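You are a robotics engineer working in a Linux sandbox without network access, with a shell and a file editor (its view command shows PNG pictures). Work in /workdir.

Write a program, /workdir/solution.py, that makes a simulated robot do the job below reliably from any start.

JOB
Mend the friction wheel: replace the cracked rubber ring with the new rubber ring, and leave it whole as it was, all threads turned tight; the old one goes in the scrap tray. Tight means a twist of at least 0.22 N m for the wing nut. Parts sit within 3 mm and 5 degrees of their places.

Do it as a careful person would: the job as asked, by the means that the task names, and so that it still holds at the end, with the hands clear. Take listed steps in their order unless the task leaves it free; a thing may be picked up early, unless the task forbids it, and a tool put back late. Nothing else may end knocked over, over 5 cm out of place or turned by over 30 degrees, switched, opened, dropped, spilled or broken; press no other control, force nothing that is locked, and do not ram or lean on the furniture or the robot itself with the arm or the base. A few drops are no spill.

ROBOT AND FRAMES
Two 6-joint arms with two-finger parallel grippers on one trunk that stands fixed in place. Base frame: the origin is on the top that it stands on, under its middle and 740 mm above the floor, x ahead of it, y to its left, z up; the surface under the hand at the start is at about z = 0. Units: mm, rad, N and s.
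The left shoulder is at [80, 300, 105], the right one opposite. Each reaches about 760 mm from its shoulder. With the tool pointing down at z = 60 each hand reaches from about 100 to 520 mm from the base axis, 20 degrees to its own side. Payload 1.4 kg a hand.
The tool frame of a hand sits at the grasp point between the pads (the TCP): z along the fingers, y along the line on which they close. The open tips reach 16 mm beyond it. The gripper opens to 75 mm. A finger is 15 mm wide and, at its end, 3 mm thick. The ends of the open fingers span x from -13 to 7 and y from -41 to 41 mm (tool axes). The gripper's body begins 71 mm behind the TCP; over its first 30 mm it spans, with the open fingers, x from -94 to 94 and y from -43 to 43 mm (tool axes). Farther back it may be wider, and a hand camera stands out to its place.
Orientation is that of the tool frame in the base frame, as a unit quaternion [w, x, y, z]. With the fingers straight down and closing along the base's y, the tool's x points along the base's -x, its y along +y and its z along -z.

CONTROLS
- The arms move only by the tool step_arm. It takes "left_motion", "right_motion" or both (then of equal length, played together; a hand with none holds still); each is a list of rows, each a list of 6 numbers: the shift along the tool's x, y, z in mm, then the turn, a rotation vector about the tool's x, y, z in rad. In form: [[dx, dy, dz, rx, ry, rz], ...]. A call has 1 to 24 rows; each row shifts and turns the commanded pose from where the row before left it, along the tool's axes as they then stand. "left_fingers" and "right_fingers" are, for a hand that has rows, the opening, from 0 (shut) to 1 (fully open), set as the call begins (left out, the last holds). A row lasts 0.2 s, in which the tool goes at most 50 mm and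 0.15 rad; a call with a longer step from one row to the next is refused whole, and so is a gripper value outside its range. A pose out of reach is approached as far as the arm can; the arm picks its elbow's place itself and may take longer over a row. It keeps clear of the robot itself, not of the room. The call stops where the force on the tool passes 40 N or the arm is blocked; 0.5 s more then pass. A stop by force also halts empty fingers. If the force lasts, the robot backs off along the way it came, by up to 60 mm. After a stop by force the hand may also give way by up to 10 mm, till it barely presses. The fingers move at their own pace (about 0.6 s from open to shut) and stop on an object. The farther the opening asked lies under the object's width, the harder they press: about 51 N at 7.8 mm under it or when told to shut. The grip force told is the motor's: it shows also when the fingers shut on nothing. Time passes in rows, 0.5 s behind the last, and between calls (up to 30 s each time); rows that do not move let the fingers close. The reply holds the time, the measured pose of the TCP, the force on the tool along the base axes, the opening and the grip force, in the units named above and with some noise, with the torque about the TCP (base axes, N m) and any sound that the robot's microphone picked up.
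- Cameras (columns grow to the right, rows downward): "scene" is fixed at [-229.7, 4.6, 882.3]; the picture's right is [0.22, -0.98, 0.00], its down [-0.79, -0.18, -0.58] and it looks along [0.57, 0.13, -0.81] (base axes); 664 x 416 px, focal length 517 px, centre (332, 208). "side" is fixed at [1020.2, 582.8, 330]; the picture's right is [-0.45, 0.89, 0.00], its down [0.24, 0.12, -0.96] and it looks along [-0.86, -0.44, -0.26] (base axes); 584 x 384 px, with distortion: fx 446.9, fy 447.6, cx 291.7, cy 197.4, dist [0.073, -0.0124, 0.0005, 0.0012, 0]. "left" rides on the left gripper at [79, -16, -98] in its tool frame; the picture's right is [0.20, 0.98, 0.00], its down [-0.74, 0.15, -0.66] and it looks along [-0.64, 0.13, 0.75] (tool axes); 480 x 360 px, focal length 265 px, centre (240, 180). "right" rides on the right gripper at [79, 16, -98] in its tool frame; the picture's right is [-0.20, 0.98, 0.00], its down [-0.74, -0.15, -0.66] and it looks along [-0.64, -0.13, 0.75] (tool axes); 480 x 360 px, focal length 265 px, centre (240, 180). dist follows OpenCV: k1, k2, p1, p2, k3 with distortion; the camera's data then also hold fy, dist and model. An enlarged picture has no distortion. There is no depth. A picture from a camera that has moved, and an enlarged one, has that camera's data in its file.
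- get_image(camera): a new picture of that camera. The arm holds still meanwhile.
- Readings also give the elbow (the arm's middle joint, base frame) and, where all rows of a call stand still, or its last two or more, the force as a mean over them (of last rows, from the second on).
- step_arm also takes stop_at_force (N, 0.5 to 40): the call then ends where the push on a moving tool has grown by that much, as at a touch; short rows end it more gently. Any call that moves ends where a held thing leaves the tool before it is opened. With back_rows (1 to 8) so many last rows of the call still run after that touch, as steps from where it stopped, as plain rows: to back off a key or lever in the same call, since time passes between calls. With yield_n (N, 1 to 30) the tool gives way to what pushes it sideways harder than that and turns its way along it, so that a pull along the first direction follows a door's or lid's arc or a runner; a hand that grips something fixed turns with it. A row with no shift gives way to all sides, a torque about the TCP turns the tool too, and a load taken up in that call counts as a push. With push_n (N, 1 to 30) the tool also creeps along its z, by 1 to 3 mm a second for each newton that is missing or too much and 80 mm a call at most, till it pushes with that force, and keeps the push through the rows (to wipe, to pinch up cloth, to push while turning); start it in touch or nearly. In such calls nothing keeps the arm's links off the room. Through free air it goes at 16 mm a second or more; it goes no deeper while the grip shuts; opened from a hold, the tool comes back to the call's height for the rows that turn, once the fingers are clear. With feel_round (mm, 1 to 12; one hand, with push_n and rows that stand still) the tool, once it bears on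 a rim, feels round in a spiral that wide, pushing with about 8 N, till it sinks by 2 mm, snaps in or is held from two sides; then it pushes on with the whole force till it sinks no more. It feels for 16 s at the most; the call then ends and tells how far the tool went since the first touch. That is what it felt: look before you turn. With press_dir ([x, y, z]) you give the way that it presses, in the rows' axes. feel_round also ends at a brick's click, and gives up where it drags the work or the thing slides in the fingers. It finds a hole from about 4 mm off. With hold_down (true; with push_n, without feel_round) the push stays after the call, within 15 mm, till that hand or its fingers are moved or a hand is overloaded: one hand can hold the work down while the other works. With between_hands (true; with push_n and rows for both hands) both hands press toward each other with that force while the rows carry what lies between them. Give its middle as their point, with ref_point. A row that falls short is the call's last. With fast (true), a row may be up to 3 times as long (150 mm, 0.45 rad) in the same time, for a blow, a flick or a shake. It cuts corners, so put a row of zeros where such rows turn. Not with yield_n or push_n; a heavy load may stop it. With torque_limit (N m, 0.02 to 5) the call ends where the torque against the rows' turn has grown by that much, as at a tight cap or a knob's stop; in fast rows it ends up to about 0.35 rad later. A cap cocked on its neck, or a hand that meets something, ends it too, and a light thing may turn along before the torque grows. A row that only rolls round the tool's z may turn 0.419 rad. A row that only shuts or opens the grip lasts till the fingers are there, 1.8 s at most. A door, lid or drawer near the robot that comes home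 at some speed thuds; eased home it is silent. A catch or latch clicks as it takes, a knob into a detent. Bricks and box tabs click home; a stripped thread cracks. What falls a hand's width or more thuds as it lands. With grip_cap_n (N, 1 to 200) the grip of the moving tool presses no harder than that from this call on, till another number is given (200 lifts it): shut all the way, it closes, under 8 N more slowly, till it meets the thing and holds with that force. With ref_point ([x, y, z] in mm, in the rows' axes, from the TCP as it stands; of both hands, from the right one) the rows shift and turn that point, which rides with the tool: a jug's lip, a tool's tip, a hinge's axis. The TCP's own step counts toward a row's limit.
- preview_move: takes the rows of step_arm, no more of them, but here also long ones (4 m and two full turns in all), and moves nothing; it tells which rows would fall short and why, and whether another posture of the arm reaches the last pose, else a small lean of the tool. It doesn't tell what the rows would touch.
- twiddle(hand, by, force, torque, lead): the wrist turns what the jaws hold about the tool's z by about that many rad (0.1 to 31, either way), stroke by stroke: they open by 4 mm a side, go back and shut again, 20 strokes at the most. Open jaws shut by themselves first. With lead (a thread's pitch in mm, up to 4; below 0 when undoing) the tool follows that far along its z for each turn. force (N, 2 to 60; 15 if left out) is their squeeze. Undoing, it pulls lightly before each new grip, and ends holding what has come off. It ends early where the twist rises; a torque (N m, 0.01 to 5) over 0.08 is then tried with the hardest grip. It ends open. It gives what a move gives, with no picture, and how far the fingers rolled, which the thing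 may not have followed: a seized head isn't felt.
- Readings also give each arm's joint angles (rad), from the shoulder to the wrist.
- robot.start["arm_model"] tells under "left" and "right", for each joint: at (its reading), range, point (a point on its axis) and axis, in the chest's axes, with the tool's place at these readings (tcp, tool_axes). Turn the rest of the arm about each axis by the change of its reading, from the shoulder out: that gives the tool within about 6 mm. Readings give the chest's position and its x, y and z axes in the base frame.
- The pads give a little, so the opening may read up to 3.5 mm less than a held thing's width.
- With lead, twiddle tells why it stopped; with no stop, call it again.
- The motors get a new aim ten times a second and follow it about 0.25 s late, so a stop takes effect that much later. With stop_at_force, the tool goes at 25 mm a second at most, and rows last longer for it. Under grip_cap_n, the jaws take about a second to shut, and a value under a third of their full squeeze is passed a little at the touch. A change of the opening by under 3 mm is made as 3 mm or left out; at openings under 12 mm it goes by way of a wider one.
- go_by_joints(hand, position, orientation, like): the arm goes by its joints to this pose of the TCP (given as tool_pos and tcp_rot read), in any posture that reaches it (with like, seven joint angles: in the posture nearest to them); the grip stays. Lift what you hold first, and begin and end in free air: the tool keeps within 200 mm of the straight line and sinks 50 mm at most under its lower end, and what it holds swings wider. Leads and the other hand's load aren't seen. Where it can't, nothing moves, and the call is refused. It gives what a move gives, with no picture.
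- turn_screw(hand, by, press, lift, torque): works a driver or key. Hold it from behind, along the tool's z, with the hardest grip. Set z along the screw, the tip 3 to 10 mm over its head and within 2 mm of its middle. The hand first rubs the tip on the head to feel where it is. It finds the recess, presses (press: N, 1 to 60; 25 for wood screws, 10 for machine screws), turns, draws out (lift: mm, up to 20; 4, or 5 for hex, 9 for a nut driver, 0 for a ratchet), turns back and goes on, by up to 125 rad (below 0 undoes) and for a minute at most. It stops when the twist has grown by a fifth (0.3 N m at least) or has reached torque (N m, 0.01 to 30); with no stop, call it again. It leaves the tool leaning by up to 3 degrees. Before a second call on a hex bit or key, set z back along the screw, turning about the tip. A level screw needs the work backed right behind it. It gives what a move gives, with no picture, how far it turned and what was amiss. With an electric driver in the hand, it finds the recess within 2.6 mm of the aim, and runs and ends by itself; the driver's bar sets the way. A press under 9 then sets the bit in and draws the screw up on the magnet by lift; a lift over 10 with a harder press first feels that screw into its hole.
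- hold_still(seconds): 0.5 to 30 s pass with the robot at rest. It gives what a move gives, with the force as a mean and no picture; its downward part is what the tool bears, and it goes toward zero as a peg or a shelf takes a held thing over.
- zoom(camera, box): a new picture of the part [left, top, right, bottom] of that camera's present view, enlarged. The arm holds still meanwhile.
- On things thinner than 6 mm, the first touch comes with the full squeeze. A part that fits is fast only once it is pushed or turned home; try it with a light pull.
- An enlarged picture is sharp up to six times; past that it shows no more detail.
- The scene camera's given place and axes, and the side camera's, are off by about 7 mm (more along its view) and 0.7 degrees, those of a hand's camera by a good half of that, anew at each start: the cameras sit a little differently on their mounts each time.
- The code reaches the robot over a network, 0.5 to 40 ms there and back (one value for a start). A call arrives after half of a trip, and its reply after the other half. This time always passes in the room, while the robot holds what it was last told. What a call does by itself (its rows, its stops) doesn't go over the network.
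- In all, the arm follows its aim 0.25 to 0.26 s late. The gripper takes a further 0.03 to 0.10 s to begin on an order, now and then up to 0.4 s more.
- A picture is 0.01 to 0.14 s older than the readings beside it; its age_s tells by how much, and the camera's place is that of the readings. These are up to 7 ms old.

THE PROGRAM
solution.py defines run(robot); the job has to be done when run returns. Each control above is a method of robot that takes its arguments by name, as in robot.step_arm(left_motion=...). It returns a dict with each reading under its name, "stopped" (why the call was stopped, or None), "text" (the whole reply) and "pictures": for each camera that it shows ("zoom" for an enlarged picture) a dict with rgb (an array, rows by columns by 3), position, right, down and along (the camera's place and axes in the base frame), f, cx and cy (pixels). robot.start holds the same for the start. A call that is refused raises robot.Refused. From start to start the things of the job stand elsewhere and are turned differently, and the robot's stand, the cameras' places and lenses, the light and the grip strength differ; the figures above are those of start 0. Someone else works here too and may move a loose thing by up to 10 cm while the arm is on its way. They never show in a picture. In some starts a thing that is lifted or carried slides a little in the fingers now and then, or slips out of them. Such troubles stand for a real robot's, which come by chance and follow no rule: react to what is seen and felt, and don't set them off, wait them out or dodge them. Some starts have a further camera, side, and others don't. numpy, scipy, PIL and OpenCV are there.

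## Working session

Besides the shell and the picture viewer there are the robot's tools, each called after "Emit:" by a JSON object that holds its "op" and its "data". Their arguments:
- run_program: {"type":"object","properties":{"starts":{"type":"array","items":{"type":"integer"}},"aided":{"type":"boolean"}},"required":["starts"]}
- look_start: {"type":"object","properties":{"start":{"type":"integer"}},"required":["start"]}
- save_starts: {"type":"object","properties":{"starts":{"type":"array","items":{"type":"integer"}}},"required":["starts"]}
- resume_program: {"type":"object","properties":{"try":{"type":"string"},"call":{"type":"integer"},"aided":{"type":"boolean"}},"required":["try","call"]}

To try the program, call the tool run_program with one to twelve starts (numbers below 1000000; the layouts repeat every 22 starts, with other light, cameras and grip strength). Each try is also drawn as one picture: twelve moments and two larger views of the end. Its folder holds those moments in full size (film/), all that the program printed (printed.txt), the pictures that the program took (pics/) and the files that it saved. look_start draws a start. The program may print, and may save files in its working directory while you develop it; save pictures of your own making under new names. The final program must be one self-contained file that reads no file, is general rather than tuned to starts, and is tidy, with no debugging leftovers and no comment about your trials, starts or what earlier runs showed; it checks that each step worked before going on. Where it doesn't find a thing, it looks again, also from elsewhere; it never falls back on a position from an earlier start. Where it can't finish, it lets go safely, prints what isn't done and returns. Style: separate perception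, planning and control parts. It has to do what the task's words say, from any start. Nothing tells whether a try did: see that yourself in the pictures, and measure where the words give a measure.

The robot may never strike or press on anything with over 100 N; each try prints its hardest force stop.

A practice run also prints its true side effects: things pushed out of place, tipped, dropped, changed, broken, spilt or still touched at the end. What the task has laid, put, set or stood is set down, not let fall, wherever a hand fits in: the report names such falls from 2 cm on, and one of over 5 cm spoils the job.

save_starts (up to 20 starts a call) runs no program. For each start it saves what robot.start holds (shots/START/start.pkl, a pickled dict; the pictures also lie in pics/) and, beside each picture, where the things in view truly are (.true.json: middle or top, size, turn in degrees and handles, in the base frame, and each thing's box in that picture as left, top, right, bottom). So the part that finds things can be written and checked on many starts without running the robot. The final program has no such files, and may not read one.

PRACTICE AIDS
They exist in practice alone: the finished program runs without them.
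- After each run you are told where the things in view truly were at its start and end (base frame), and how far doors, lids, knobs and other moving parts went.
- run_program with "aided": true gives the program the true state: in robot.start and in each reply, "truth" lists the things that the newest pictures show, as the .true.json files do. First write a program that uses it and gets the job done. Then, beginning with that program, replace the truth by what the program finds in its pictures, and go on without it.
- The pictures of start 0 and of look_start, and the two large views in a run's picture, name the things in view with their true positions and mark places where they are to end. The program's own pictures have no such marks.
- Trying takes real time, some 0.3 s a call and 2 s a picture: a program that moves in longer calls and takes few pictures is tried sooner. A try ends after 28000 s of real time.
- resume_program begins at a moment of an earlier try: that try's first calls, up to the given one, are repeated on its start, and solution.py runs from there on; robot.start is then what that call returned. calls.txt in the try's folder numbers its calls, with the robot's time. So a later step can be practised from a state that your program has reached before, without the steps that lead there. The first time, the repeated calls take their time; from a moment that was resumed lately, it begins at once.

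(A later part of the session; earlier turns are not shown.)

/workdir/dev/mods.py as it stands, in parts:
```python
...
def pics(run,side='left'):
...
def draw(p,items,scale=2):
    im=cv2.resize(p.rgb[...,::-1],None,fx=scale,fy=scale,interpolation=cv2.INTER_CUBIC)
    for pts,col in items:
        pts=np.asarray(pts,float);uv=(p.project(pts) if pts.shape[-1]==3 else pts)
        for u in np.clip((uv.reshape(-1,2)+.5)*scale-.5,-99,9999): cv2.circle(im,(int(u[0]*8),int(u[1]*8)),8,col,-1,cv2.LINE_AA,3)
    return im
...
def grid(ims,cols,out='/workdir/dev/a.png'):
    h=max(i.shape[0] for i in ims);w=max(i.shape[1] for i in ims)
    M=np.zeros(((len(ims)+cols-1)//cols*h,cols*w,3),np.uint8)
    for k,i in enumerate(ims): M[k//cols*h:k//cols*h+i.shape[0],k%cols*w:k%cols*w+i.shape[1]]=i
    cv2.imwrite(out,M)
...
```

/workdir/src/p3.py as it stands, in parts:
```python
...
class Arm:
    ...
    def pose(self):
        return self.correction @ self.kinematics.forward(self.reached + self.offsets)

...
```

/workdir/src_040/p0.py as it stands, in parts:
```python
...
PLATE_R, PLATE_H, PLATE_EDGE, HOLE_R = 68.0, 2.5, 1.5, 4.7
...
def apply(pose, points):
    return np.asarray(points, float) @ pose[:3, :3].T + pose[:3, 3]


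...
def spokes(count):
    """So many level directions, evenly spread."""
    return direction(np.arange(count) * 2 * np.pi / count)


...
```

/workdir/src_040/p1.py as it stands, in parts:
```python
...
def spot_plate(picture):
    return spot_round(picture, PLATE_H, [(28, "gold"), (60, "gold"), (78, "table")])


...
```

Emit:
{"op": "run_program", "data": {"starts": [137,132,136,116,143,144,145,146,147,148,149,150]}}

```text
start 137: the program ran to its end; ended at 1053 s after 557 calls; force stops 0; side effects: none; picture: runs/041_start137/film.png
truly, at the start (base frame, mm): new rubber ring middle [198.0, 40.0, 8.0], turned -148.0 degrees; clamp plate middle [403.0, 233.0, 56.0], turned -135.0 degrees; wing nut middle [371.0, 202.0, 59.0], turned -135.0 degrees; wing nut middle [447.0, 222.0, 59.0], turned -135.0 degrees; wing nut middle [391.0, 277.0, 59.0], turned -135.0 degrees; cracked rubber ring middle [403.0, 233.0, 38.0], turned -135.0 degrees; scrap top [561.0, 480.0, 4.0], turned -151.0 degrees; scrap tray middle [561.0, 480.0, 15.0], turned -151.0 degrees; leaflet middle [694.0, 121.0, 133.0], turned -126.0 degrees
truly, at the end (base frame, mm): new rubber ring middle [403.0, 232.0, 38.0], turned -124.0 degrees; clamp plate middle [404.0, 233.0, 56.0], turned -134.0 degrees; wing nut middle [371.0, 202.0, 58.0], turned -131.0 degrees; wing nut middle [447.0, 222.0, 58.0], turned -133.0 degrees; wing nut middle [391.0, 277.0, 58.0], turned 51.0 degrees; cracked rubber ring middle [561.0, 481.0, 12.0], turned -163.0 degrees; scrap top [561.0, 480.0, 4.0], turned -151.0 degrees; scrap tray middle [561.0, 480.0, 15.0], turned -151.0 degrees

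start 132: the program ran to its end; ended at 1072 s after 590 calls; force stops 0; side effects: none; picture: runs/041_start132/film.png
truly, at the start (base frame, mm): new rubber ring middle [258.0, -267.0, 8.0], turned 77.0 degrees; clamp plate middle [332.0, 92.0, 56.0], turned -135.0 degrees; wing nut middle [301.0, 60.0, 59.0], turned -135.0 degrees; wing nut middle [376.0, 80.0, 59.0], turned -135.0 degrees; wing nut middle [321.0, 135.0, 59.0], turned -135.0 degrees; cracked rubber ring middle [332.0, 92.0, 38.0], turned -135.0 degrees; scrap top [446.0, 331.0, 4.0], turned -147.0 degrees; scrap tray middle [446.0, 331.0, 15.0], turned -147.0 degrees; leaflet middle [606.0, -34.0, 133.0], turned -135.0 degrees
truly, at the end (base frame, mm): new rubber ring middle [333.0, 92.0, 38.0], turned 180.0 degrees; clamp plate middle [333.0, 92.0, 56.0], turned -135.0 degrees; wing nut middle [301.0, 60.0, 58.0], turned 21.0 degrees; wing nut middle [376.0, 80.0, 58.0], turned -10.0 degrees; wing nut middle [321.0, 135.0, 58.0], turned 25.0 degrees; cracked rubber ring middle [444.0, 334.0, 12.0], turned -102.0 degrees; scrap top [446.0, 331.0, 4.0], turned -147.0 degrees; scrap tray middle [446.0, 331.0, 15.0], turned -147.0 degrees

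start 136: the program ran to its end; ended at 1070 s after 572 calls; force stops 0; side effects: none; picture: runs/041_start136/film.png
truly, at the start (base frame, mm): new rubber ring middle [200.0, 57.0, 8.0], turned -154.0 degrees; clamp plate middle [438.0, 198.0, 56.0], turned -135.0 degrees; wing nut middle [407.0, 166.0, 59.0], turned -135.0 degrees; wing nut middle [482.0, 186.0, 59.0], turned -135.0 degrees; wing nut middle [427.0, 241.0, 59.0], turned -135.0 degrees; cracked rubber ring middle [438.0, 198.0, 38.0], turned -135.0 degrees; scrap top [661.0, 441.0, 4.0], turned -151.0 degrees; scrap tray middle [661.0, 441.0, 15.0], turned -151.0 degrees; leaflet middle [612.0, -21.0, 133.0], turned -144.0 degrees
truly, at the end (base frame, mm): new rubber ring middle [439.0, 197.0, 38.0], turned -124.0 degrees; clamp plate middle [439.0, 198.0, 56.0], turned -135.0 degrees; wing nut middle [407.0, 166.0, 58.0], turned -135.0 degrees; wing nut middle [482.0, 186.0, 58.0], turned -141.0 degrees; wing nut middle [427.0, 241.0, 58.0], turned -123.0 degrees; cracked rubber ring middle [659.0, 443.0, 12.0], turned -166.0 degrees; scrap top [661.0, 441.0, 4.0], turned -151.0 degrees

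start 116: the program ran to its end; ended at 1128 s after 609 calls; force stops 0; side effects: none; picture: runs/041_start116/film.png
truly, at the start (base frame, mm): new rubber ring middle [264.0, -153.0, 8.0], turned -15.0 degrees; clamp plate middle [438.0, 198.0, 56.0], turned -135.0 degrees; wing nut middle [407.0, 166.0, 59.0], turned -135.0 degrees; wing nut middle [482.0, 186.0, 59.0], turned -135.0 degrees; wing nut middle [427.0, 241.0, 59.0], turned -135.0 degrees; cracked rubber ring middle [438.0, 198.0, 38.0], turned -135.0 degrees; scrap top [613.0, 403.0, 4.0], turned -160.0 degrees; scrap tray middle [613.0, 403.0, 15.0], turned -160.0 degrees; leaflet middle [692.0, 66.0, 133.0], turned -136.0 degrees
truly, at the end (base frame, mm): new rubber ring middle [439.0, 198.0, 38.0], turned 43.0 degrees; clamp plate middle [439.0, 198.0, 56.0], turned -135.0 degrees; wing nut middle [407.0, 166.0, 58.0], turned -134.0 degrees; wing nut middle [482.0, 186.0, 58.0], turned -132.0 degrees; wing nut middle [427.0, 241.0, 58.0], turned -134.0 degrees; cracked rubber ring middle [614.0, 405.0, 12.0], turned -169.0 degrees; scrap top [613.0, 403.0, 4.0], turned -160.0 degrees

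start 143: the program ran to its end; ended at 1012 s after 549 calls; force stops 0; side effects: none; picture: runs/041_start143/film.png
truly, at the start (base frame, mm): new rubber ring middle [301.0, 294.0, 8.0], turned 139.0 degrees; clamp plate middle [332.0, 163.0, 56.0], turned -135.0 degrees; wing nut middle [301.0, 131.0, 59.0], turned -135.0 degrees; wing nut middle [376.0, 151.0, 59.0], turned -135.0 degrees; wing nut middle [321.0, 206.0, 59.0], turned -135.0 degrees; cracked rubber ring middle [332.0, 163.0, 38.0], turned -135.0 degrees; scrap top [572.0, 349.0, 4.0], turned -148.0 degrees; scrap tray middle [572.0, 349.0, 15.0], turned -148.0 degrees; leaflet middle [577.0, -24.0, 133.0], turned -141.0 degrees
truly, at the end (base frame, mm): new rubber ring middle [334.0, 162.0, 38.0], turned 105.0 degrees; clamp plate middle [333.0, 162.0, 56.0], turned -135.0 degrees; wing nut middle [301.0, 131.0, 58.0], turned 32.0 degrees; wing nut middle [376.0, 151.0, 58.0], turned 36.0 degrees; wing nut middle [321.0, 206.0, 58.0], turned -135.0 degrees; cracked rubber ring middle [570.0, 350.0, 12.0], turned -154.0 degrees; scrap top [572.0, 349.0, 4.0], turned -148.0 degrees; scrap tray middle [572.0, 349.0, 15.0], turned -148.0 degrees

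start 144: the program ran to its end; ended at 1027 s after 555 calls; force stops 0; side effects: none; picture: runs/041_start144/film.png
truly, at the start (base frame, mm): new rubber ring middle [205.0, 28.0, 8.0], turned -14.0 degrees; clamp plate middle [403.0, 233.0, 56.0], turned -135.0 degrees; wing nut middle [371.0, 202.0, 59.0], turned -135.0 degrees; wing nut middle [447.0, 222.0, 59.0], turned -135.0 degrees; wing nut middle [391.0, 277.0, 59.0], turned -135.0 degrees; cracked rubber ring middle [403.0, 233.0, 38.0], turned -135.0 degrees; scrap top [595.0, 374.0, 4.0], turned -107.0 degrees; scrap tray middle [595.0, 374.0, 15.0], turned -107.0 degrees; leaflet middle [679.0, 77.0, 133.0], turned -132.0 degrees
truly, at the end (base frame, mm): new rubber ring middle [403.0, 233.0, 38.0], turned 23.0 degrees; clamp plate middle [403.0, 234.0, 56.0], turned -135.0 degrees; wing nut middle [371.0, 202.0, 58.0], turned -124.0 degrees; wing nut middle [447.0, 222.0, 58.0], turned -146.0 degrees; wing nut middle [391.0, 277.0, 58.0], turned -123.0 degrees; cracked rubber ring middle [590.0, 373.0, 12.0], turned -68.0 degrees; scrap top [595.0, 374.0, 4.0], turned -107.0 degrees; scrap tray middle [595.0, 374.0, 15.0], turned -107.0 degrees

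start 145: the program ran to its end; ended at 1040 s after 564 calls; force stops 0; side effects: none; picture: runs/041_start145/film.png
truly, at the start (base frame, mm): new rubber ring middle [256.0, 250.0, 8.0], turned 76.0 degrees; clamp plate middle [368.0, 127.0, 56.0], turned -135.0 degrees; wing nut middle [336.0, 95.0, 59.0], turned -135.0 degrees; wing nut middle [411.0, 116.0, 59.0], turned -135.0 degrees; wing nut middle [356.0, 171.0, 59.0], turned -135.0 degrees; cracked rubber ring middle [368.0, 127.0, 38.0], turned -135.0 degrees; scrap top [514.0, 309.0, 4.0], turned -135.0 degrees; scrap tray middle [514.0, 309.0, 15.0], turned -135.0 degrees; leaflet middle [618.0, -14.0, 133.0], turned -116.0 degrees
truly, at the end (base frame, mm): new rubber ring middle [369.0, 127.0, 38.0], turned 57.0 degrees; clamp plate middle [368.0, 128.0, 56.0], turned -135.0 degrees; wing nut middle [336.0, 95.0, 58.0], turned 24.0 degrees; wing nut middle [411.0, 116.0, 58.0], turned 37.0 degrees; wing nut middle [356.0, 171.0, 58.0], turned 43.0 degrees; cracked rubber ring middle [511.0, 311.0, 12.0], turned -93.0 degrees; scrap top [514.0, 309.0, 4.0], turned -135.0 degrees; scrap tray middle [514.0, 309.0, 15.0], turned -135.0 degrees

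start 146: the program ran to its end; ended at 588 s after 323 calls; force stops 0; side effects: none; picture: runs/041_start146/film.png
truly, at the start (base frame, mm): new rubber ring middle [207.0, -81.0, 8.0], turned 91.0 degrees; clamp plate middle [332.0, 92.0, 56.0], turned -135.0 degrees; wing nut middle [301.0, 60.0, 59.0], turned -135.0 degrees; wing nut middle [376.0, 80.0, 59.0], turned -135.0 degrees; wing nut middle [321.0, 135.0, 59.0], turned -135.0 degrees; cracked rubber ring middle [332.0, 92.0, 38.0], turned -135.0 degrees; scrap top [599.0, 260.0, 4.0], turned -146.0 degrees; scrap tray middle [599.0, 260.0, 15.0], turned -146.0 degrees; leaflet middle [619.0, -71.0, 133.0], turned -137.0 degrees
truly, at the end (base frame, mm): new rubber ring middle [207.0, -81.0, 8.0], turned 91.0 degrees; clamp plate middle [332.0, 92.0, 56.0], turned -135.0 degrees; wing nut middle [204.0, 60.0, 10.0], turned -84.0 degrees; wing nut middle [414.0, 199.0, 10.0], turned -39.0 degrees; wing nut middle [228.0, 175.0, 10.0], turned -133.0 degrees; cracked rubber ring middle [332.0, 92.0, 38.0], turned -135.0 degrees; scrap top [599.0, 260.0, 4.0], turned -146.0 degrees; scrap tray middle [599.0, 260.0, 15.0], turned -146.0 degrees
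Stopped, as the plate is nowhere to be seen. Not done: take off the clamp plate; lay the cracked ring in the scrap tray; seat the new ring; put the clamp plate back; screw nut 1 back on; screw nut 2 back on; screw nut 3 back on; check that nut 1 is tight; check that nut 2 is tight; check that nut 3 is tight; check the mended wheel.

start 147: the program ran to its end; ended at 1064 s after 558 calls; force stops 0; side effects: none; picture: runs/041_start147/film.png
truly, at the start (base frame, mm): new rubber ring middle [208.0, 21.0, 8.0], turned 40.0 degrees; clamp plate middle [368.0, 127.0, 56.0], turned -135.0 degrees; wing nut middle [336.0, 95.0, 59.0], turned -135.0 degrees; wing nut middle [411.0, 116.0, 59.0], turned -135.0 degrees; wing nut middle [356.0, 171.0, 59.0], turned -135.0 degrees; cracked rubber ring middle [368.0, 127.0, 38.0], turned -135.0 degrees; scrap top [565.0, 226.0, 4.0], turned -141.0 degrees; scrap tray middle [565.0, 226.0, 15.0], turned -141.0 degrees; leaflet middle [652.0, -32.0, 133.0], turned -131.0 degrees
truly, at the end (base frame, mm): new rubber ring middle [368.0, 128.0, 38.0], turned 64.0 degrees; clamp plate middle [368.0, 127.0, 56.0], turned -135.0 degrees; wing nut middle [336.0, 95.0, 58.0], turned 37.0 degrees; wing nut middle [411.0, 116.0, 58.0], turned -2.0 degrees; wing nut middle [356.0, 171.0, 58.0], turned 37.0 degrees; cracked rubber ring middle [557.0, 229.0, 12.0], turned -97.0 degrees; scrap top [565.0, 226.0, 4.0], turned -141.0 degrees; scrap tray middle [565.0, 226.0, 15.0], turned -141.0 degrees

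start 148: the program ran to its end; ended at 1067 s after 581 calls; force stops 0; side effects: none; picture: runs/041_start148/film.png
truly, at the start (base frame, mm): new rubber ring middle [207.0, 28.0, 8.0], turned -159.0 degrees; clamp plate middle [438.0, 198.0, 56.0], turned -135.0 degrees; wing nut middle [407.0, 166.0, 59.0], turned -135.0 degrees; wing nut middle [482.0, 186.0, 59.0], turned -135.0 degrees; wing nut middle [427.0, 241.0, 59.0], turned -135.0 degrees; cracked rubber ring middle [438.0, 198.0, 38.0], turned -135.0 degrees; scrap tray middle [591.0, 418.0, 15.0], turned -124.0 degrees; leaflet middle [658.0, 8.0, 133.0], turned -130.0 degrees
truly, at the end (base frame, mm): new rubber ring middle [437.0, 199.0, 38.0], turned -104.0 degrees; clamp plate middle [439.0, 198.0, 56.0], turned -134.0 degrees; wing nut middle [407.0, 166.0, 58.0], turned -149.0 degrees; wing nut middle [482.0, 186.0, 58.0], turned -130.0 degrees; wing nut middle [427.0, 241.0, 58.0], turned -123.0 degrees; cracked rubber ring middle [587.0, 419.0, 12.0], turned -79.0 degrees; scrap top [591.0, 418.0, 4.0], turned -124.0 degrees; scrap tray middle [591.0, 418.0, 15.0], turned -124.0 degrees

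start 149: the program ran to its end; ended at 1040 s after 564 calls; force stops 0; side effects: none; picture: runs/041_start149/film.png
truly, at the start (base frame, mm): new rubber ring middle [255.0, -23.0, 8.0], turned -18.0 degrees; clamp plate middle [403.0, 163.0, 56.0], turned -135.0 degrees; wing nut middle [371.0, 131.0, 59.0], turned -135.0 degrees; wing nut middle [447.0, 151.0, 59.0], turned -135.0 degrees; wing nut middle [391.0, 206.0, 59.0], turned -135.0 degrees; cracked rubber ring middle [403.0, 163.0, 38.0], turned -135.0 degrees; scrap top [534.0, 366.0, 4.0], turned -122.0 degrees; scrap tray middle [534.0, 366.0, 15.0], turned -122.0 degrees; leaflet middle [679.0, -44.0, 133.0], turned -133.0 degrees
truly, at the end (base frame, mm): new rubber ring middle [402.0, 163.0, 38.0], turned 6.0 degrees; clamp plate middle [402.0, 163.0, 56.0], turned -135.0 degrees; wing nut middle [371.0, 131.0, 58.0], turned 36.0 degrees; wing nut middle [447.0, 151.0, 58.0], turned -126.0 degrees; wing nut middle [391.0, 206.0, 58.0], turned -129.0 degrees; cracked rubber ring middle [525.0, 366.0, 12.0], turned -134.0 degrees; scrap top [534.0, 366.0, 4.0], turned -122.0 degrees; scrap tray middle [534.0, 366.0, 15.0], turned -122.0 degrees

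start 150: the program ran to its end; ended at 1031 s after 552 calls; force stops 0; side effects: none; picture: runs/041_start150/film.png
truly, at the start (base frame, mm): new rubber ring middle [149.0, -97.0, 8.0], turned 80.0 degrees; clamp plate middle [368.0, 127.0, 56.0], turned -135.0 degrees; wing nut middle [336.0, 95.0, 59.0], turned -135.0 degrees; wing nut middle [411.0, 116.0, 59.0], turned -135.0 degrees; wing nut middle [356.0, 171.0, 59.0], turned -135.0 degrees; cracked rubber ring middle [368.0, 127.0, 38.0], turned -135.0 degrees; scrap top [583.0, 258.0, 4.0], turned -112.0 degrees; scrap tray middle [583.0, 258.0, 15.0], turned -112.0 degrees; leaflet middle [585.0, -110.0, 133.0], turned -135.0 degrees
truly, at the end (base frame, mm): new rubber ring middle [369.0, 127.0, 38.0], turned 120.0 degrees; clamp plate middle [369.0, 128.0, 56.0], turned -135.0 degrees; wing nut middle [336.0, 95.0, 58.0], turned 22.0 degrees; wing nut middle [411.0, 116.0, 58.0], turned 37.0 degrees; wing nut middle [356.0, 171.0, 58.0], turned 42.0 degrees; cracked rubber ring middle [580.0, 260.0, 12.0], turned -68.0 degrees; scrap top [583.0, 258.0, 4.0], turned -112.0 degrees; leaflet middle [585.0, -110.0, 133.0], turned -135.0 degrees; scrap tray middle [583.0, 258.0, 15.0], turned -112.0 degrees
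```

```bash
cd /workdir && grep -v "~" runs/041_start146/out.txt | cut -c1-220 | head -90
```

```text
[0 0s] ===== find the wheel (ck 18)
[4 6s] camera [12 12 12 12  8 12 11 11] [12 12 12 12 12 12 12 12] [ 74.3 -19.4 -93. ]
[6 9s] locate wheel 0.13 [339.6  87.2   3.2] yaw 47 tilt 3.8 []
[8 11s] wheel [336.   82.9  -0.1] yaw 108 tilt 3.2
[10 14s] wheel [339.3  86.3  -0.4] yaw 108 tilt 3.3
[12 16s] wheel [341.4  88.2   0.2] yaw 109 tilt 3.2
[14 20s] wheel [338.1  79.5   3.6] yaw 108 tilt 3.7
[16 23s] wheel [334.7  83.4   1.8] yaw 108 tilt 3.3
[18 26s] wheel [335.1  84.8   3.7] yaw 108 tilt 2.9
[18 26s] offsets [-1.9 -0.6  1.6  1.7 -1.5 -3.8] [325.6 100.7  -0.5] -13.71310781982972 rms [0.7 1.  1.  0.5 1.2 0.9]
[18 26s] ===== find the tray (ck 17)
[20 33s] locate tray 0.95 [587.1 265.9   0.3] yaw 36 tilt 0.7 []
[28 42s] ===== find the new ring (ck 16)
[30 45s] locate new ring 0.71 [211.8 -91.6   5.3] yaw -0 tilt 0.6 []
[30 45s] ===== find room for the clamp plate (ck 15)
[30 45s] ===== take off nut 1 (ck 14)
[32 48s] stud [85 38 25 28  0 12] [87 48 48 32  0 19] [1.3 1.  0.6]
[35 50s] wings 45.0 50.583220269854024 None
[37 53s] wings 45.0 52.847849401667744 None
[68 154s] off at 56.7  o 14.5 F [-0.4  0.  -0.9] T 0.0 p [376.   73.6  99. ] h 90 None
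[69 154s] refit [ 1.8  0.2  0.4 -0.  -1.  -0. ]
[78 164s] set down nut 1 gap -0.6  o 14.5 F [ 2.3 -1.   7.6] T -0.01 p [408.8 195.1  15.6] h 0 None
[82 169s] locate nut 1 [408.7 195.2   1.3] yaw 141 tilt 0.0 None
[82 169s] ===== take off nut 2 (ck 13)
[85 172s] stud [121  27  17   0  23  23] [125  27  27   0  32  32] [-0.2 -0.5 -0.5]
[88 174s] wings 45.0 47.276148449950625 None
[90 178s] wings 48.00000000000001 46.97908167446451 None
[119 277s] off at 56.7  o 14.5 F [ 0.3 -0.3 -0.4] T 0.0 p [319.5 127.5  97.8] h 90 None
[120 277s] refit [ 0.6  0.2 -0.  -0.  -0.4 -0. ]
[129 290s] set down nut 2 gap -1.0  o 14.5 F [-0.8 -0.6  8.3] T -0.01 p [224.9 165.4  15.5] h -70 None
[133 296s] locate nut 2 [222.9 166.8   1.8] yaw 48 tilt 0.0 None
[133 296s] ===== take off nut 3 (ck 12)
[136 300s] stud [123  48  35  24  18  27] [123  48  48  24  24  32] [ 0.5 -0.9  0.9]
[139 302s] wings 48.00000000000001 49.853915654285544 None
[141 306s] wings 45.0 48.47427634030001 None
[171 405s] off at 56.7  o 14.5 F [-1.2 -0.3 -1.5] T 0.01 p [301.2  52.   98.2] h 89 None
[172 405s] refit [ 0.3  0.1 -1.7 -0.  -0.8  0. ]
[180 415s] set down nut 3 gap 1.3  o 14.5 F [-0.3 -1.9  8.4] T 0.01 p [205.2  49.6  19.5] h -0 None
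[184 420s] locate nut 3 [204.3  50.9   4.2] yaw 96 tilt 0.0 None
[184 420s] ===== take off the clamp plate (ck 11)
[189 425s] locate plate 0.23 None []
[194 428s] locate plate 0.18 None []
[196 432s] locate plate 0.00 None []
[200 438s] locate plate 0.22 None []
[204 443s] locate plate 0.23 None []
[208 448s] locate plate 0.21 None []
[208 448s] MISSED the plate is nowhere to be seen
[212 452s] locate plate 0.24 None []
[217 455s] locate plate 0.17 None []
[219 460s] locate plate 0.00 None []
[223 466s] locate plate 0.23 None []
[227 471s] locate plate 0.23 None []
[229 473s] locate plate 0.07 None []
[229 473s] MISSED the plate is nowhere to be seen
[231 476s] locate plate 0.15 None []
[236 479s] locate plate 0.16 None []
[238 483s] locate plate 0.00 None []
[242 489s] locate plate 0.20 None []
[246 494s] locate plate 0.23 None []
[250 499s] locate plate 0.25 None []
[250 499s] MISSED the plate is nowhere to be seen
[254 503s] locate plate 0.25 None []
[259 506s] locate plate 0.17 None []
[261 510s] locate plate 0.00 None []
[265 516s] locate plate 0.23 None []
[269 521s] locate plate 0.21 None []
[273 526s] locate plate 0.20 None []
[273 526s] MISSED the plate is nowhere to be seen
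[277 530s] locate plate 0.23 None []
[282 533s] locate plate 0.17 None []
[284 537s] locate plate 0.00 None []
[288 542s] locate plate 0.22 None []
[292 548s] locate plate 0.25 None []
[296 553s] locate plate 0.26 None []
[296 553s] MISSED the plate is nowhere to be seen
[298 555s] locate plate 0.14 None []
[303 558s] locate plate 0.17 None []
[305 562s] locate plate 0.00 None []
[309 568s] locate plate 0.21 None []
[313 573s] locate plate 0.24 None []
[317 578s] locate plate 0.24 None []
[317 578s] MISSED the plate is nowhere to be seen
[317 578s] FAILED the plate is nowhere to be seen
[323 588s] real 870.7509777545929
```

```bash
cd /workdir && cat dev/mods.py && grep -n "def fit_plate" -B3 -A22 src/p1.py && grep -n "def spot_plate" -A16 src/p1.py && grep -n "FINDERS" -B12 -A12 src/p1.py | head -70
```

```text
import pickle,sys,json,glob,os
import numpy as np
exec(open("/workdir/dev/dbg.py").read())
for f in sorted(glob.glob('/workdir/src/p*.py')): exec(compile(open(f).read(),f,'exec'))
np.set_printoptions(precision=2,suppress=True,linewidth=200)
def pics(run,side='left'):
    L=pickle.load(open(f'/workdir/runs/{run}/log.pkl','rb'));N=pickle.load(open(f'/workdir/runs/{run}/notes.pkl','rb'))
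    out=[]
    for n in N:
        i,pose,tool,op=n[:4]
        bal=n[4] if len(n)>4 else colour_balance(pickle.load(open('/workdir/shots/14/start.pkl','rb'))['pictures']['left']['rgb'])
        raw=list(L[i][2]['pictures'].values())[0]
        p=Picture(raw,bal,pose,gripper_hulls(tool,op));p.tool=tool;p.index=i;p.truth=L[i][2].get('truth');out.append(p)
    return out
def ck(run,name): return pickle.load(open(f'/workdir/runs/{run}/ck_{name}.pkl','rb'))[1]
def draw(p,items,scale=2):
    im=cv2.resize(p.rgb[...,::-1],None,fx=scale,fy=scale,interpolation=cv2.INTER_CUBIC)
    for pts,col in items:
        pts=np.asarray(pts,float);uv=(p.project(pts) if pts.shape[-1]==3 else pts)
        for u in np.clip((uv.reshape(-1,2)+.5)*scale-.5,-99,9999): cv2.circle(im,(int(u[0]*8),int(u[1]*8)),8,col,-1,cv2.LINE_AA,3)
    return im
def drawfit(scale=2):
    p,pose,os_=DEBUG.fit
    return draw(p,[(apply(pose,o.points),(0,0,255)) for o in os_],scale)
def grid(ims,cols,out='/workdir/dev/a.png'):
    h=max(i.shape[0] for i in ims);w=max(i.shape[1] for i in ims)
    M=np.zeros(((len(ims)+cols-1)//cols*h,cols*w,3),np.uint8)
    for k,i in enumerate(ims): M[k//cols*h:k//cols*h+i.shape[0],k%cols*w:k%cols*w+i.shape[1]]=i
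    cv2.imwrite(out,M)
def shot(s):
    S=pickle.load(open(f'/workdir/shots/{s}/start.pkl','rb'))
    T={t['name']:t for c in glob.glob(f'/workdir/shots/{s}/pics/*.true.json') for t in json.load(open(c))['things']}
    return S,T
381-    return fit.pose if fit.holds(0.55, 120) else None
382-
383-
384:def fit_plate(picture, pose, slack=4.0):
385-    """The plate keeps its yaw unless two of its holes show."""
386-    eye, freedom = apply(invert(pose), picture.eye), [slack] * 3 + [slack / 80] * 3
387-    rim = fit_outlines(picture, pose, plate_outlines()[:1], [4 * slack, 2 * slack, 4], freedom[:5] + [0]).pose
388-    turned = rim @ spin(wrap(stud_yaw(picture, rim, PLATE_EDGE), 2 * np.pi / 3))
389-    fit = fit_outlines(picture, turned, plate_outlines() + hole_outlines(eye), [4, 3, 2], freedom)
390-    if not fit.holds(0.45, 100):
391-        return None
392-    return fit.pose if (fit.support[3:] > 8).sum() >= 2 else facing(fit.pose, yaw_of(pose))
393-
394-
395-def find_plate(picture, near):
396-    return fit_plate(picture, rough_round(picture, near, "gold", [30, 63], [73]))
397-
398-
399-def fit_ring(picture, pose, mask, slack=4.0, share=0.4):
400-    for reaches in ([3 * slack, 1.5 * slack], [4, 2]):
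401-        outlines = ring_outlines(apply(invert(pose), picture.eye), mask)
402-        fit = fit_outlines(picture, pose, outlines, reaches, [slack] * 3 + [slack / 100] * 2 + [0])
403-        pose = fit.pose
404-    return pose if fit.holds(share, 50) else None
405-
406-
315:def spot_plate(picture):
316-    return spot_round(picture, PLATE_H, [(28, "gold"), (60, "gold"), (78, "table")])
317-
318-
319-def spot_ring(picture, mask):
320-    return spot_round(picture, RING_H / 2, [(38, "table"), (RING_WALL_R, mask), (97, "table")])
321-
322-
323-def spot_tray(picture):
324-    """The square that holds the most red and the least bare table."""
325-    red, table = from_above(picture, "red", TRAY_RIM / 2), from_above(picture, "table", TRAY_RIM / 2)
326-    evidence = red.astype(np.float32) - table
327-    x, y = np.meshgrid(*[np.arange(-30, 31) * CELL] * 2, indexing="ij")
328-    best = Spot(None, -np.inf)
329-    for yaw in np.radians(np.arange(0, 90, 5)):
330-        extent = np.maximum(abs(x * np.cos(yaw) + y * np.sin(yaw)), abs(y * np.cos(yaw) - x * np.sin(yaw)))
331-        square = (extent < TRAY_HALF + CELL).astype(np.float32)
541-
542-
543-def fit_stud(picture, stud):
544-    """The place of a bare stud that stands out of the plate."""
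545-    outlines = stud_head_outlines(picture.eye - stud)
546-    fit = fit_outlines(picture, flat(stud), outlines, np.geomspace(picture.focal / 35, 2, 6), [3, 3, 0, 0, 0, 0])
547-    return fit.pose[:3, 3] if fit.holds(0.55, 20) else None
548-
549-
550-# For each large thing: how it is spotted from afar, and how and from what height its pose is found.
551-Finder = namedtuple("Finder", "spot find height", defaults=[220.0])
552-RING_MASKS = {"old ring": "brown", "new ring": "black"}
553:FINDERS = {"wheel": Finder(spot_wheel, find_wheel),
554-           "plate": Finder(spot_plate, find_plate),
555-           "tray": Finder(spot_tray, find_tray, 300.0),
556-           **{name: Finder(partial(spot_ring, mask=mask), partial(find_ring, mask=mask))
557-              for name, mask in RING_MASKS.items()}}
```

```bash
cd /workdir && cat > /tmp/v.py <<'EOF'
exec(open('/workdir/dev/mods.py').read())
P=pics('041_start146')
ims=[]
for p in P:
    if p.index in (5,6,7,8,31,32,188,189,193,194,199,200):
        ims.append(p.rgb[...,::-1].copy()); print(p.index,p.rgb.shape)
grid(ims,3)
print(P[0].balance if hasattr(P[0],'balance') else None)
EOF
python /tmp/v.py; sed -n 1,215p src/p1.py
```

```text
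6 (360, 480, 3)
8 (360, 480, 3)
32 (360, 480, 3)
189 (360, 480, 3)
194 (360, 480, 3)
200 (360, 480, 3)
[0.9  1.   1.01]

# --------------------------------------------------------------------------------------
# Perception: pictures
# --------------------------------------------------------------------------------------

TABLE_COLOUR = np.array([0.82, 1.0, 1.17])
FINGER_HULLS = (
    np.array([(6, 0, 16), (6, 2.5, 15), (-5, 0, 16), (-15.5, 0, 5), (-25, 0, -8), (6, 8.5, -14),
              (6, 11, -27), (12, 0, -27), (-38, 0, -30)]),
    np.array([(6, 11, -27), (12, 0, -27), (-38, 0, -30), (-55, 0, -68), (20, 0, -68), (20, 16, -70), (0, 40, -66)]))
PALM_HULL = np.array([(x, y, z) for x, z in ((-26, -66), (10, -90)) for y in (-110, 110)])


def gripper_hulls(tool, opening):
    fingers = [(hull + [0, opening / 2, 0]) * [1, side, 1] for hull in FINGER_HULLS for side in (-1, 1)]
    return [apply(tool, hull) for hull in fingers + [PALM_HULL]]


def ring_hulls(pose, section=RING_SECTION):
    sections = [apply(pose @ spin(angle), np.insert(section, 1, 0, 1)) for angle in np.linspace(0, 2 * np.pi, 25)]
    return [np.r_[first, second] for first, second in zip(sections, sections[1:])]


def round_hull(centre, *levels):
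    """The hull of circles round an upright axis, each given by radius and height."""
    return np.concatenate([radius * spokes(16) + at_height(centre, height) for radius, height in levels])


def nut_hulls(pose):
    wings = [[(side * radius, y, height) for radius, height in WING for y in (-1.5, 1.5)] for side in (-1, 1)]
    return [apply(pose, hull) for hull in wings + [round_hull((0, 0), (NUT_FOOT_R, 0), (NUT_R, NUT_H))]]


def colour_balance(rgb):
    """Gains that take a camera's colour cast away, judged by the table, the bluest large thing."""
    pixels = cv2.GaussianBlur(rgb.astype(np.float32), (0, 0), 2)[::4, ::4].reshape(-1, 3)
    pixels = pixels[pixels[:, 2] > 80]
    blueness = (pixels[:, 2] - pixels[:, 0]) / (pixels[:, 2] + pixels[:, 0])
    table = np.median(pixels[blueness > np.percentile(blueness, 80)], 0)
    return (TABLE_COLOUR * table[1] / table).astype(np.float32)


class Picture:
    """A picture with its camera's pose and the convex hulls that block its view.

    Its properties are maps of one feature each.
    """

    def __init__(self, raw, balance, pose=None, hulls=()):
        self.rgb, self.balance = raw["rgb"], balance
        self.focal = raw["f"]
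        self.centre = np.array([raw["cx"], raw["cy"]]) - 0.5
        axes = orthonormal(np.stack([raw["right"], raw["down"], raw["along"]], 1))
        self.pose = frame(axes, raw["position"]) if pose is None else pose
        self.hulls = list(hulls)

    @property
    def eye(self):
        return self.pose[:3, 3]

    def past(self, hulls):
        """This picture with more hulls in its way."""
        other = copy(self)
        other.hulls = self.hulls + hulls
        vars(other).pop("hidden", None)
        return other

    def project(self, points):
        local = apply(invert(self.pose), points)
        return self.centre + self.focal * local[..., :2] / np.maximum(local[..., 2:], 1e-3)

    def sample(self, feature, pixels):
        """A feature at these pixels; NaN outside the picture."""
        grid = np.clip(pixels, -9, 9000).astype(np.float32)
        values = cv2.remap(getattr(self, feature).astype(np.float32), grid.reshape(len(grid), -1, 2), None,
                           cv2.INTER_LINEAR, borderMode=cv2.BORDER_CONSTANT, borderValue=float("nan"))
        return values.reshape(grid.shape[:-1])

    def shows(self, mask, points):
        """Whether these points of the room appear within a mask and clear of the gripper."""
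        pixels = self.project(points)
        return (self.sample(mask, pixels) > 0.5) & (self.sample("hidden", pixels) < 0.5)

    def sees(self, points):
        return self.sample("hidden", self.project(points)) < 0.5

    @cached_property
    def smooth(self):
        return cv2.GaussianBlur(self.rgb.astype(np.float32), (0, 0), 0.7) * self.balance

    @cached_property
    def value(self):
        return self.smooth.max(2) / 100

    @cached_property
    def brightness(self):
        return np.log(self.smooth.mean(2) + 10)

    @cached_property
    def goldness(self):
        return np.clip(self.smooth[..., :2].min(2) - self.smooth[..., 2], 0, None) / 100

    @cached_property
    def blueness(self):
        return (self.smooth[..., 2] - self.smooth[..., 0]) / (self.smooth[..., 2] + self.smooth[..., 0] + 10)

    @cached_property
    def greyness(self):
        return np.clip(1 - np.maximum(self.blueness / 0.15, -self.blueness / 0.22), 0, 1) * ~self.black

    @cached_property
    def redness(self):
        return (self.smooth[..., 0] - self.smooth[..., 1:].max(2)) / (self.smooth[..., 0] + 20)

    @cached_property
    def unlike_brown(self):
        return self.brightness + 3 * np.abs(self.blueness + 0.07)

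    @cached_property
    def gold(self):
        return (self.goldness * 100 / (self.smooth[..., :2].max(2) + 20) > 0.27) & ~self.red

    @cached_property
    def red(self):
        return self.redness > 0.35

    @cached_property
    def table_value(self):
        blue = (self.blueness > 0.11) & (self.value > 0.7)
        return np.median(self.value[blue]) if blue.mean() > 0.02 else 1.5

    @cached_property
    def table(self):
        return (self.blueness > 0.105) & (self.value > 0.55 * self.table_value) & (self.value < 1.6 * self.table_value)

    @cached_property
    def black(self):
        return (self.value < 0.5 * self.table_value) & (self.blueness < 0.09) & ~self.red

    @cached_property
    def brown(self):
        dull = (self.value > 0.42 * self.table_value) & (self.value < 1.25 * self.table_value)
        return dull & (self.blueness < -0.02) & ~self.red & ~self.gold

    @cached_property
    def hidden(self):
        mask = np.zeros(self.rgb.shape[:2], np.uint8)
        for hull in self.hulls:
            cv2.fillConvexPoly(mask, cv2.convexHull(self.project(hull).round().astype(np.int32)), 1)
        size = 2 * int(1 + self.focal / 250) + 1
        return cv2.dilate(mask, np.ones((size, size), np.uint8))


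# --------------------------------------------------------------------------------------
# Perception: fitting the outlines of a part to the edges in a picture
# --------------------------------------------------------------------------------------

# At an outline, the feature rises outwards (sign 1), falls (-1) or does either (0).
Outline = namedtuple("Outline", "points along outward feature sign threshold")
Edge = namedtuple("Edge", "feature sign threshold")
ANY_EDGE = Edge("brightness", 0, 0.08)
INTO_GOLD, OUT_OF_GOLD = Edge("goldness", 1, 0.15), Edge("goldness", -1, 0.15)
OUT_OF_RED = Edge("redness", -1, 0.15)


class Fit(namedtuple("Fit", "pose support seen")):
    """A part's pose and, for each outline, how many points met an edge and how many were in view."""

    def holds(self, share=0.5, least=30):
        DEBUG.margin(self, share, least)  # dev
        return self.support.sum() >= max(least, share * self.seen.sum())


def circle(centre, radius, count, edge):
    outward = spokes(count)
    return Outline(np.asarray(centre) + radius * outward, np.cross([0, 0, 1.0], outward), outward, *edge)


def segment(start, end, outward, count, edge):
    start, end = np.asarray(start, float), np.asarray(end, float)
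    along = np.tile((end - start) / np.linalg.norm(end - start), (count, 1))
    return Outline(np.linspace(start, end, count), along, np.tile(np.asarray(outward, float), (count, 1)), *edge)


def silhouette(centre, section, eye, outer, count, edge):
    """The outer or inner silhouette, seen from the eye, of a round part with this (radius, height) section."""
    outline, eye = circle(centre, 0, count, edge), eye - centre
    angles = np.arctan2(section[:, 0] - (outline.outward @ eye)[:, None], eye[2] - section[:, 1])
    radii, heights = section[angles.argmax(1) if outer else angles.argmin(1)].T
    return outline._replace(points=outline.points + outline.outward * radii[:, None] + np.outer(heights, [0, 0, 1]))


def find_edges(picture, pose, outline, reach):
    """The strongest edge within so many pixels across each point of an outline."""
    at = picture.project(apply(pose, outline.points))
    tangent = picture.project(apply(pose, outline.points + 0.1 * outline.along)) - at
    normal = tangent[:, ::-1] * [1, -1] / (np.linalg.norm(tangent, axis=1, keepdims=True) + 1e-9)
    outward = picture.project(apply(pose, outline.points + 0.1 * outline.outward)) - at
    normal *= np.sign((outward * normal).sum(1, keepdims=True))
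    offsets = np.arange(-reach - 1, reach + 1.01, 0.5)
    profile = picture.sample(outline.feature, at[:, None] + offsets[:, None] * normal[:, None])
    slope = np.nan_to_num(profile[:, 4:] - profile[:, :-4])
    slope = slope * outline.sign if outline.sign else np.abs(slope)
    rows, best = np.arange(len(at)), slope.argmax(1)
    peak = np.clip(best, 1, slope.shape[1] - 2)
    before, top, after = (slope[rows, peak + k] for k in (-1, 0, 1))
    fraction = np.clip(0.25 * (before - after) / np.minimum(before - 2 * top + after, -1e-9), -0.5, 0.5)
    edges = at + (offsets[peak + 2] + fraction)[:, None] * normal
    visible = picture.sample("hidden", at) < 0.1
    found = visible & (best == peak) & (top > outline.threshold) & (picture.sample("hidden", edges) < 0.1)
    return visible, found, edges, normal


def fit_outlines(picture, pose, outlines, reaches, freedom):
    """Refines a pose; freedom is how far it may be off along and about its own axes."""
```

View /workdir/dev/a.png

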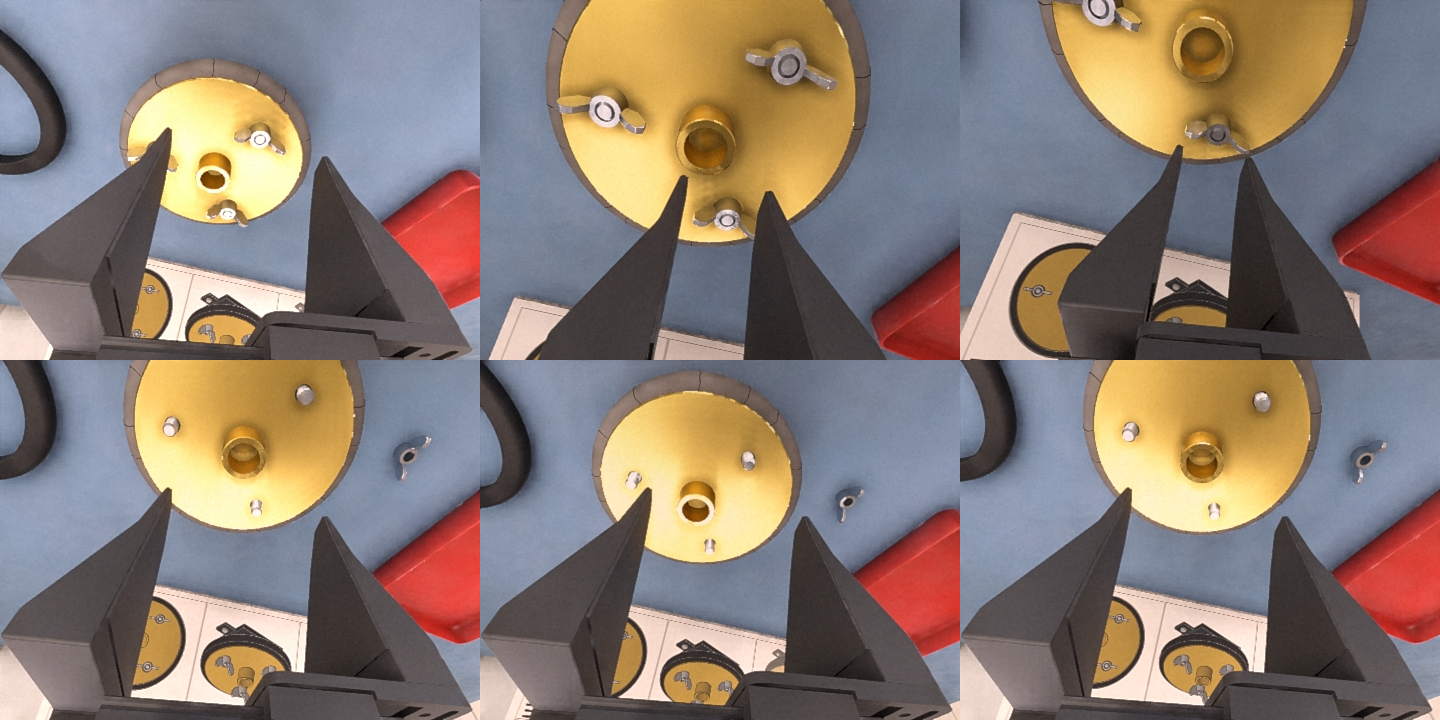

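```bash
cd /workdir && sed -n 215,383p src/p1.py; cat > /tmp/v.py <<'EOF'
exec(open('/workdir/dev/mods.py').read())
P=pics('041_start146')
ims=[];ms=[]
for p in P:
    if 184<p.index<196 or p.index==6:
        if p.focal>300: continue
        s=spot_plate(p)
        print(p.index,s.score,s.pose[:3,3], p.tool[:3,3], p.table_value)
        ims.append(draw(p,[(apply(s.pose,73*spokes(60)+[0,0,PLATE_H]),(0,0,255))],1))
        m=np.zeros_like(p.rgb);m[p.gold]=(0,200,255);m[p.table]=(255,0,0);m[p.hidden>0]//=3;ms.append(m)
n=len(ims)
grid(ims+ms,n)
EOF
python /tmp/v.py
```

```text
    """Refines a pose; freedom is how far it may be off along and about its own axes."""
    freedom, step = np.asarray(freedom, float), np.zeros(6)
    points = np.concatenate([outline.points for outline in outlines])

    def misfit(trial):
        return ((picture.project(apply(pose @ from_step(trial * freedom), points)) - edges) * normals).sum(1)

    for reach in reaches:
        matches = [find_edges(picture, pose @ from_step(step * freedom), outline, reach) for outline in outlines]
        visible, found, edges, normals = (np.concatenate(column) for column in zip(*matches))
        for scale in np.geomspace(reach / 2, max(0.4, reach / 8), 6):
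            error = misfit(step)
            slopes = np.stack([(misfit(step + 1e-4 * unit) - error) / 1e-4 for unit in np.eye(6)], 1) * found[:, None]
            weighted = slopes.T / (scale ** 2 + error ** 2)
            step = step - np.linalg.solve(weighted @ slopes + np.eye(6), weighted @ error + step)
    starts = np.cumsum([0] + [len(outline.points) for outline in outlines[:-1]])
    close = found & (np.abs(misfit(step)) < 1.0)
    support, seen = (np.add.reduceat(flags.astype(int), starts) for flags in (close, visible))
    DEBUG.fit = (picture, pose @ from_step(step * freedom), outlines)  # dev
    return Fit(pose @ from_step(step * freedom), support, seen)


def finger_outlines(opening):
    edges = [((4.2, 0, 16), (-3.3, 0, 16), (0, 0, 1)), ((-6.3, 0, 14.5), (-14.8, 0, 5.5), (-1, 0, 1)),
             ((-16.6, 0, 3), (-24.2, 0, -7.4), (-1, 0, 0.6)), ((5.8, 4.1, 8.8), (5.6, 8.2, -12.8), (0, 1, 0))]
    offset = np.array([0, opening / 2, 0])
    return [segment((start + offset) * mirror, (end + offset) * mirror, outward * mirror, 12, Edge("value", 1, 0.08))
            for start, end, outward in edges for mirror in np.array([(1, -1, 1), (1, 1, 1)])]



def plate_outlines(height=0.0):
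    return [circle((0, 0, height + PLATE_EDGE), PLATE_R, 160, OUT_OF_GOLD),
            circle((0, 0, height + HUB_TOP), HUB_BORE, 48, ANY_EDGE),
            circle((0, 0, height + HUB_TOP), HUB_R, 48, ANY_EDGE)]


def hole_outlines(eye):
    section = np.array([(HOLE_R, 0), (HOLE_R, PLATE_H)])
    return [silhouette(stud, section, eye, False, 32, INTO_GOLD) for stud in STUDS]


def stud_outlines(studs=range(3)):
    return [circle(STUDS[k] + [0, 0, STUD_TOP], STUD_TOP_R, 24, ANY_EDGE) for k in studs]


def stud_head_outlines(eye):
    """The flanks and the far side of a stud's head, against the plate."""
    away = -direction(np.arctan2(eye[1], eye[0]))
    head = silhouette(np.zeros(3), STUD_HEAD, eye, True, 48, INTO_GOLD)
    far = head.outward @ away > 0
    flanks = [segment(STUD_R * side + [0, 0, STUD_TOP - 5], STUD_R * side + [0, 0, STUD_TOP - 1], side, 6, INTO_GOLD)
              for side in np.outer([1, -1], np.cross(away, [0, 0, 1]))]
    return [Outline(head.points[far], head.along[far], head.outward[far], *INTO_GOLD)] + flanks


def wheel_outlines(nuts):
    """The wheel with its plate on and tight nuts on these studs."""
    return (plate_outlines(PLATE_SEAT) + stud_outlines(k for k in range(3) if k not in nuts)
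            + [circle(STUDS[k] + [0, 0, NUT_SEAT + NUT_H], NUT_R, 32, INTO_GOLD) for k in nuts])


def ring_outlines(eye, mask):
    feature, threshold = ("value", 0.14) if mask == "black" else ("unlike_brown", 0.07)
    return [silhouette(np.zeros(3), RING_SECTION, eye, outer, 120, Edge(feature, sign, threshold))
            for outer, sign in ((True, 1), (False, -1))]


# --------------------------------------------------------------------------------------
# Perception: finding the things
# --------------------------------------------------------------------------------------

CELL = 5.0
GRID = np.stack(np.meshgrid(np.arange(0, 900, CELL), np.arange(-750, 750, CELL), [0.0], indexing="ij"), -1)[:, :, 0]
Spot = namedtuple("Spot", "pose score")


def from_above(picture, mask, height):
    """A mask as it lies on the table's grid, for things at this height."""
    points = GRID + [0, 0, height]
    steep = apart(points, picture.eye) < 3.5 * (picture.eye[2] - height)
    return picture.shows(mask, points) & steep


def spot_round(picture, height, bands):
    """The middle of the round thing that best shows each band's mask at that band's radius."""
    maps = {mask: from_above(picture, mask, height) for _, mask in bands}
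    ways, votes = spokes(24)[:, :2], np.zeros(GRID.shape[:2], np.float32)
    for way in ways:
        shifted = [np.roll(maps[mask], -np.round(radius * way / CELL).astype(int), (0, 1)) for radius, mask in bands]
        votes += np.all(shifted, 0)
    votes = cv2.GaussianBlur(votes, (0, 0), 1.0) / len(ways)
    best = np.unravel_index(votes.argmax(), votes.shape)
    return Spot(flat(GRID[best]), votes[best])


def spot_wheel(picture):
    return spot_round(picture, PLATE_SEAT, [(28, "gold"), (60, "gold"), (90, "table")])


def spot_plate(picture):
    return spot_round(picture, PLATE_H, [(28, "gold"), (60, "gold"), (78, "table")])


def spot_ring(picture, mask):
    return spot_round(picture, RING_H / 2, [(38, "table"), (RING_WALL_R, mask), (97, "table")])


def spot_tray(picture):
    """The square that holds the most red and the least bare table."""
    red, table = from_above(picture, "red", TRAY_RIM / 2), from_above(picture, "table", TRAY_RIM / 2)
    evidence = red.astype(np.float32) - table
    x, y = np.meshgrid(*[np.arange(-30, 31) * CELL] * 2, indexing="ij")
    best = Spot(None, -np.inf)
    for yaw in np.radians(np.arange(0, 90, 5)):
        extent = np.maximum(abs(x * np.cos(yaw) + y * np.sin(yaw)), abs(y * np.cos(yaw) - x * np.sin(yaw)))
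        square = (extent < TRAY_HALF + CELL).astype(np.float32)
        scores = cv2.filter2D(evidence, -1, square / square.sum(), borderType=cv2.BORDER_CONSTANT)
        at = np.unravel_index(scores.argmax(), scores.shape)
        if scores[at] > best.score:
            best = Spot(flat(GRID[at], yaw), scores[at])
    return best


def stud_yaw(picture, pose, height):
    """The turn of a plate that lays its three studs, holes or nuts on what isn't gold."""
    marks = np.concatenate([stud + [0, 0, height] + radius * spokes(12) for stud in STUDS for radius in (2, 4)])
    yaws = np.radians(np.arange(120.0))
    points = np.array([apply(pose @ spin(yaw), marks) for yaw in yaws])
    hits = (picture.sees(points) & ~picture.shows("gold", points)).sum(1)
    return yaws[np.convolve(np.tile(hits, 3), np.ones(5), "same")[120:240].argmax()]


def best_guess(score, mean, spread, count=1200, rounds=10):
    """Narrows a cloud of guesses down to the one that scores best."""
    noise = np.random.default_rng(0).standard_normal((rounds, count, len(mean)))
    for scatter in noise:
        guesses = mean + spread * scatter
        best = guesses[np.argsort(score(guesses))[-count // 25:]]
        mean, spread = best.mean(0), 0.3 * np.asarray(spread) + best.std(0)
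    return mean


def rough_round(picture, near, mask, inside, outside):
    """The pose, level or not, of a round part that shows a mask at some radii and not at others."""
    points = np.concatenate([radius * spokes(24) for radius in inside + outside])
    weights = np.repeat([1 / len(inside)] * len(inside) + [-0.7 / len(outside)] * len(outside), 24)

    def score(steps):
        turned = np.einsum("nij,pj->npi", Rotation.from_rotvec(steps[:, 3:]).as_matrix(), points)
        return picture.shows(mask, turned + steps[:, None, :3]) @ weights - 10 * (steps[:, 3:] ** 2).sum(1)

    return from_step(best_guess(score, np.r_[at_height(near[:3, 3], 25), 0, 0, 0], [30, 30, 20, 0.2, 0.2, 0]))


def fit_fingers(picture, tool, opening):
    return fit_outlines(picture, tool, finger_outlines(opening), [70, 40, 24, 14, 8, 4, 2], [6] * 3 + [0.002] * 3)


def find_wheel(picture, near):
    """The whole wheel, nuts on."""
    outlines, freedom = wheel_outlines(range(3)), [10, 10, 10, 0.07, 0.07, 0.1]
    pose = fit_outlines(picture, near, outlines[:1], [28, 20, 12, 5], [12, 12, 10, 0.07, 0.07, 0]).pose
    pose = pose @ spin(stud_yaw(picture, pose, NUT_SEAT + NUT_H))
    pose = fit_outlines(picture, pose, outlines[:1] + outlines[3:], [10, 5], freedom).pose
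    fit = fit_outlines(picture, pose, outlines, [3, 2], freedom)
    return fit.pose if fit.holds(0.55, 120) else None


6 0.13689059 [395.  50.   0.] [297.  129.8 122.1] 1.7976234
187 0.19040549 [375.  60.   0.] [299.92 113.59 124.2 ] 1.5954708
189 0.23044015 [360. 100.   0.] [342.41  83.19 122.35] 1.6736128
192 0.13738833 [350.  90.   0.] [352.06 144.51 121.47] 1.5871799
194 0.17958803 [350.  95.   0.] [316.58 113.88 121.16] 1.5888008
```

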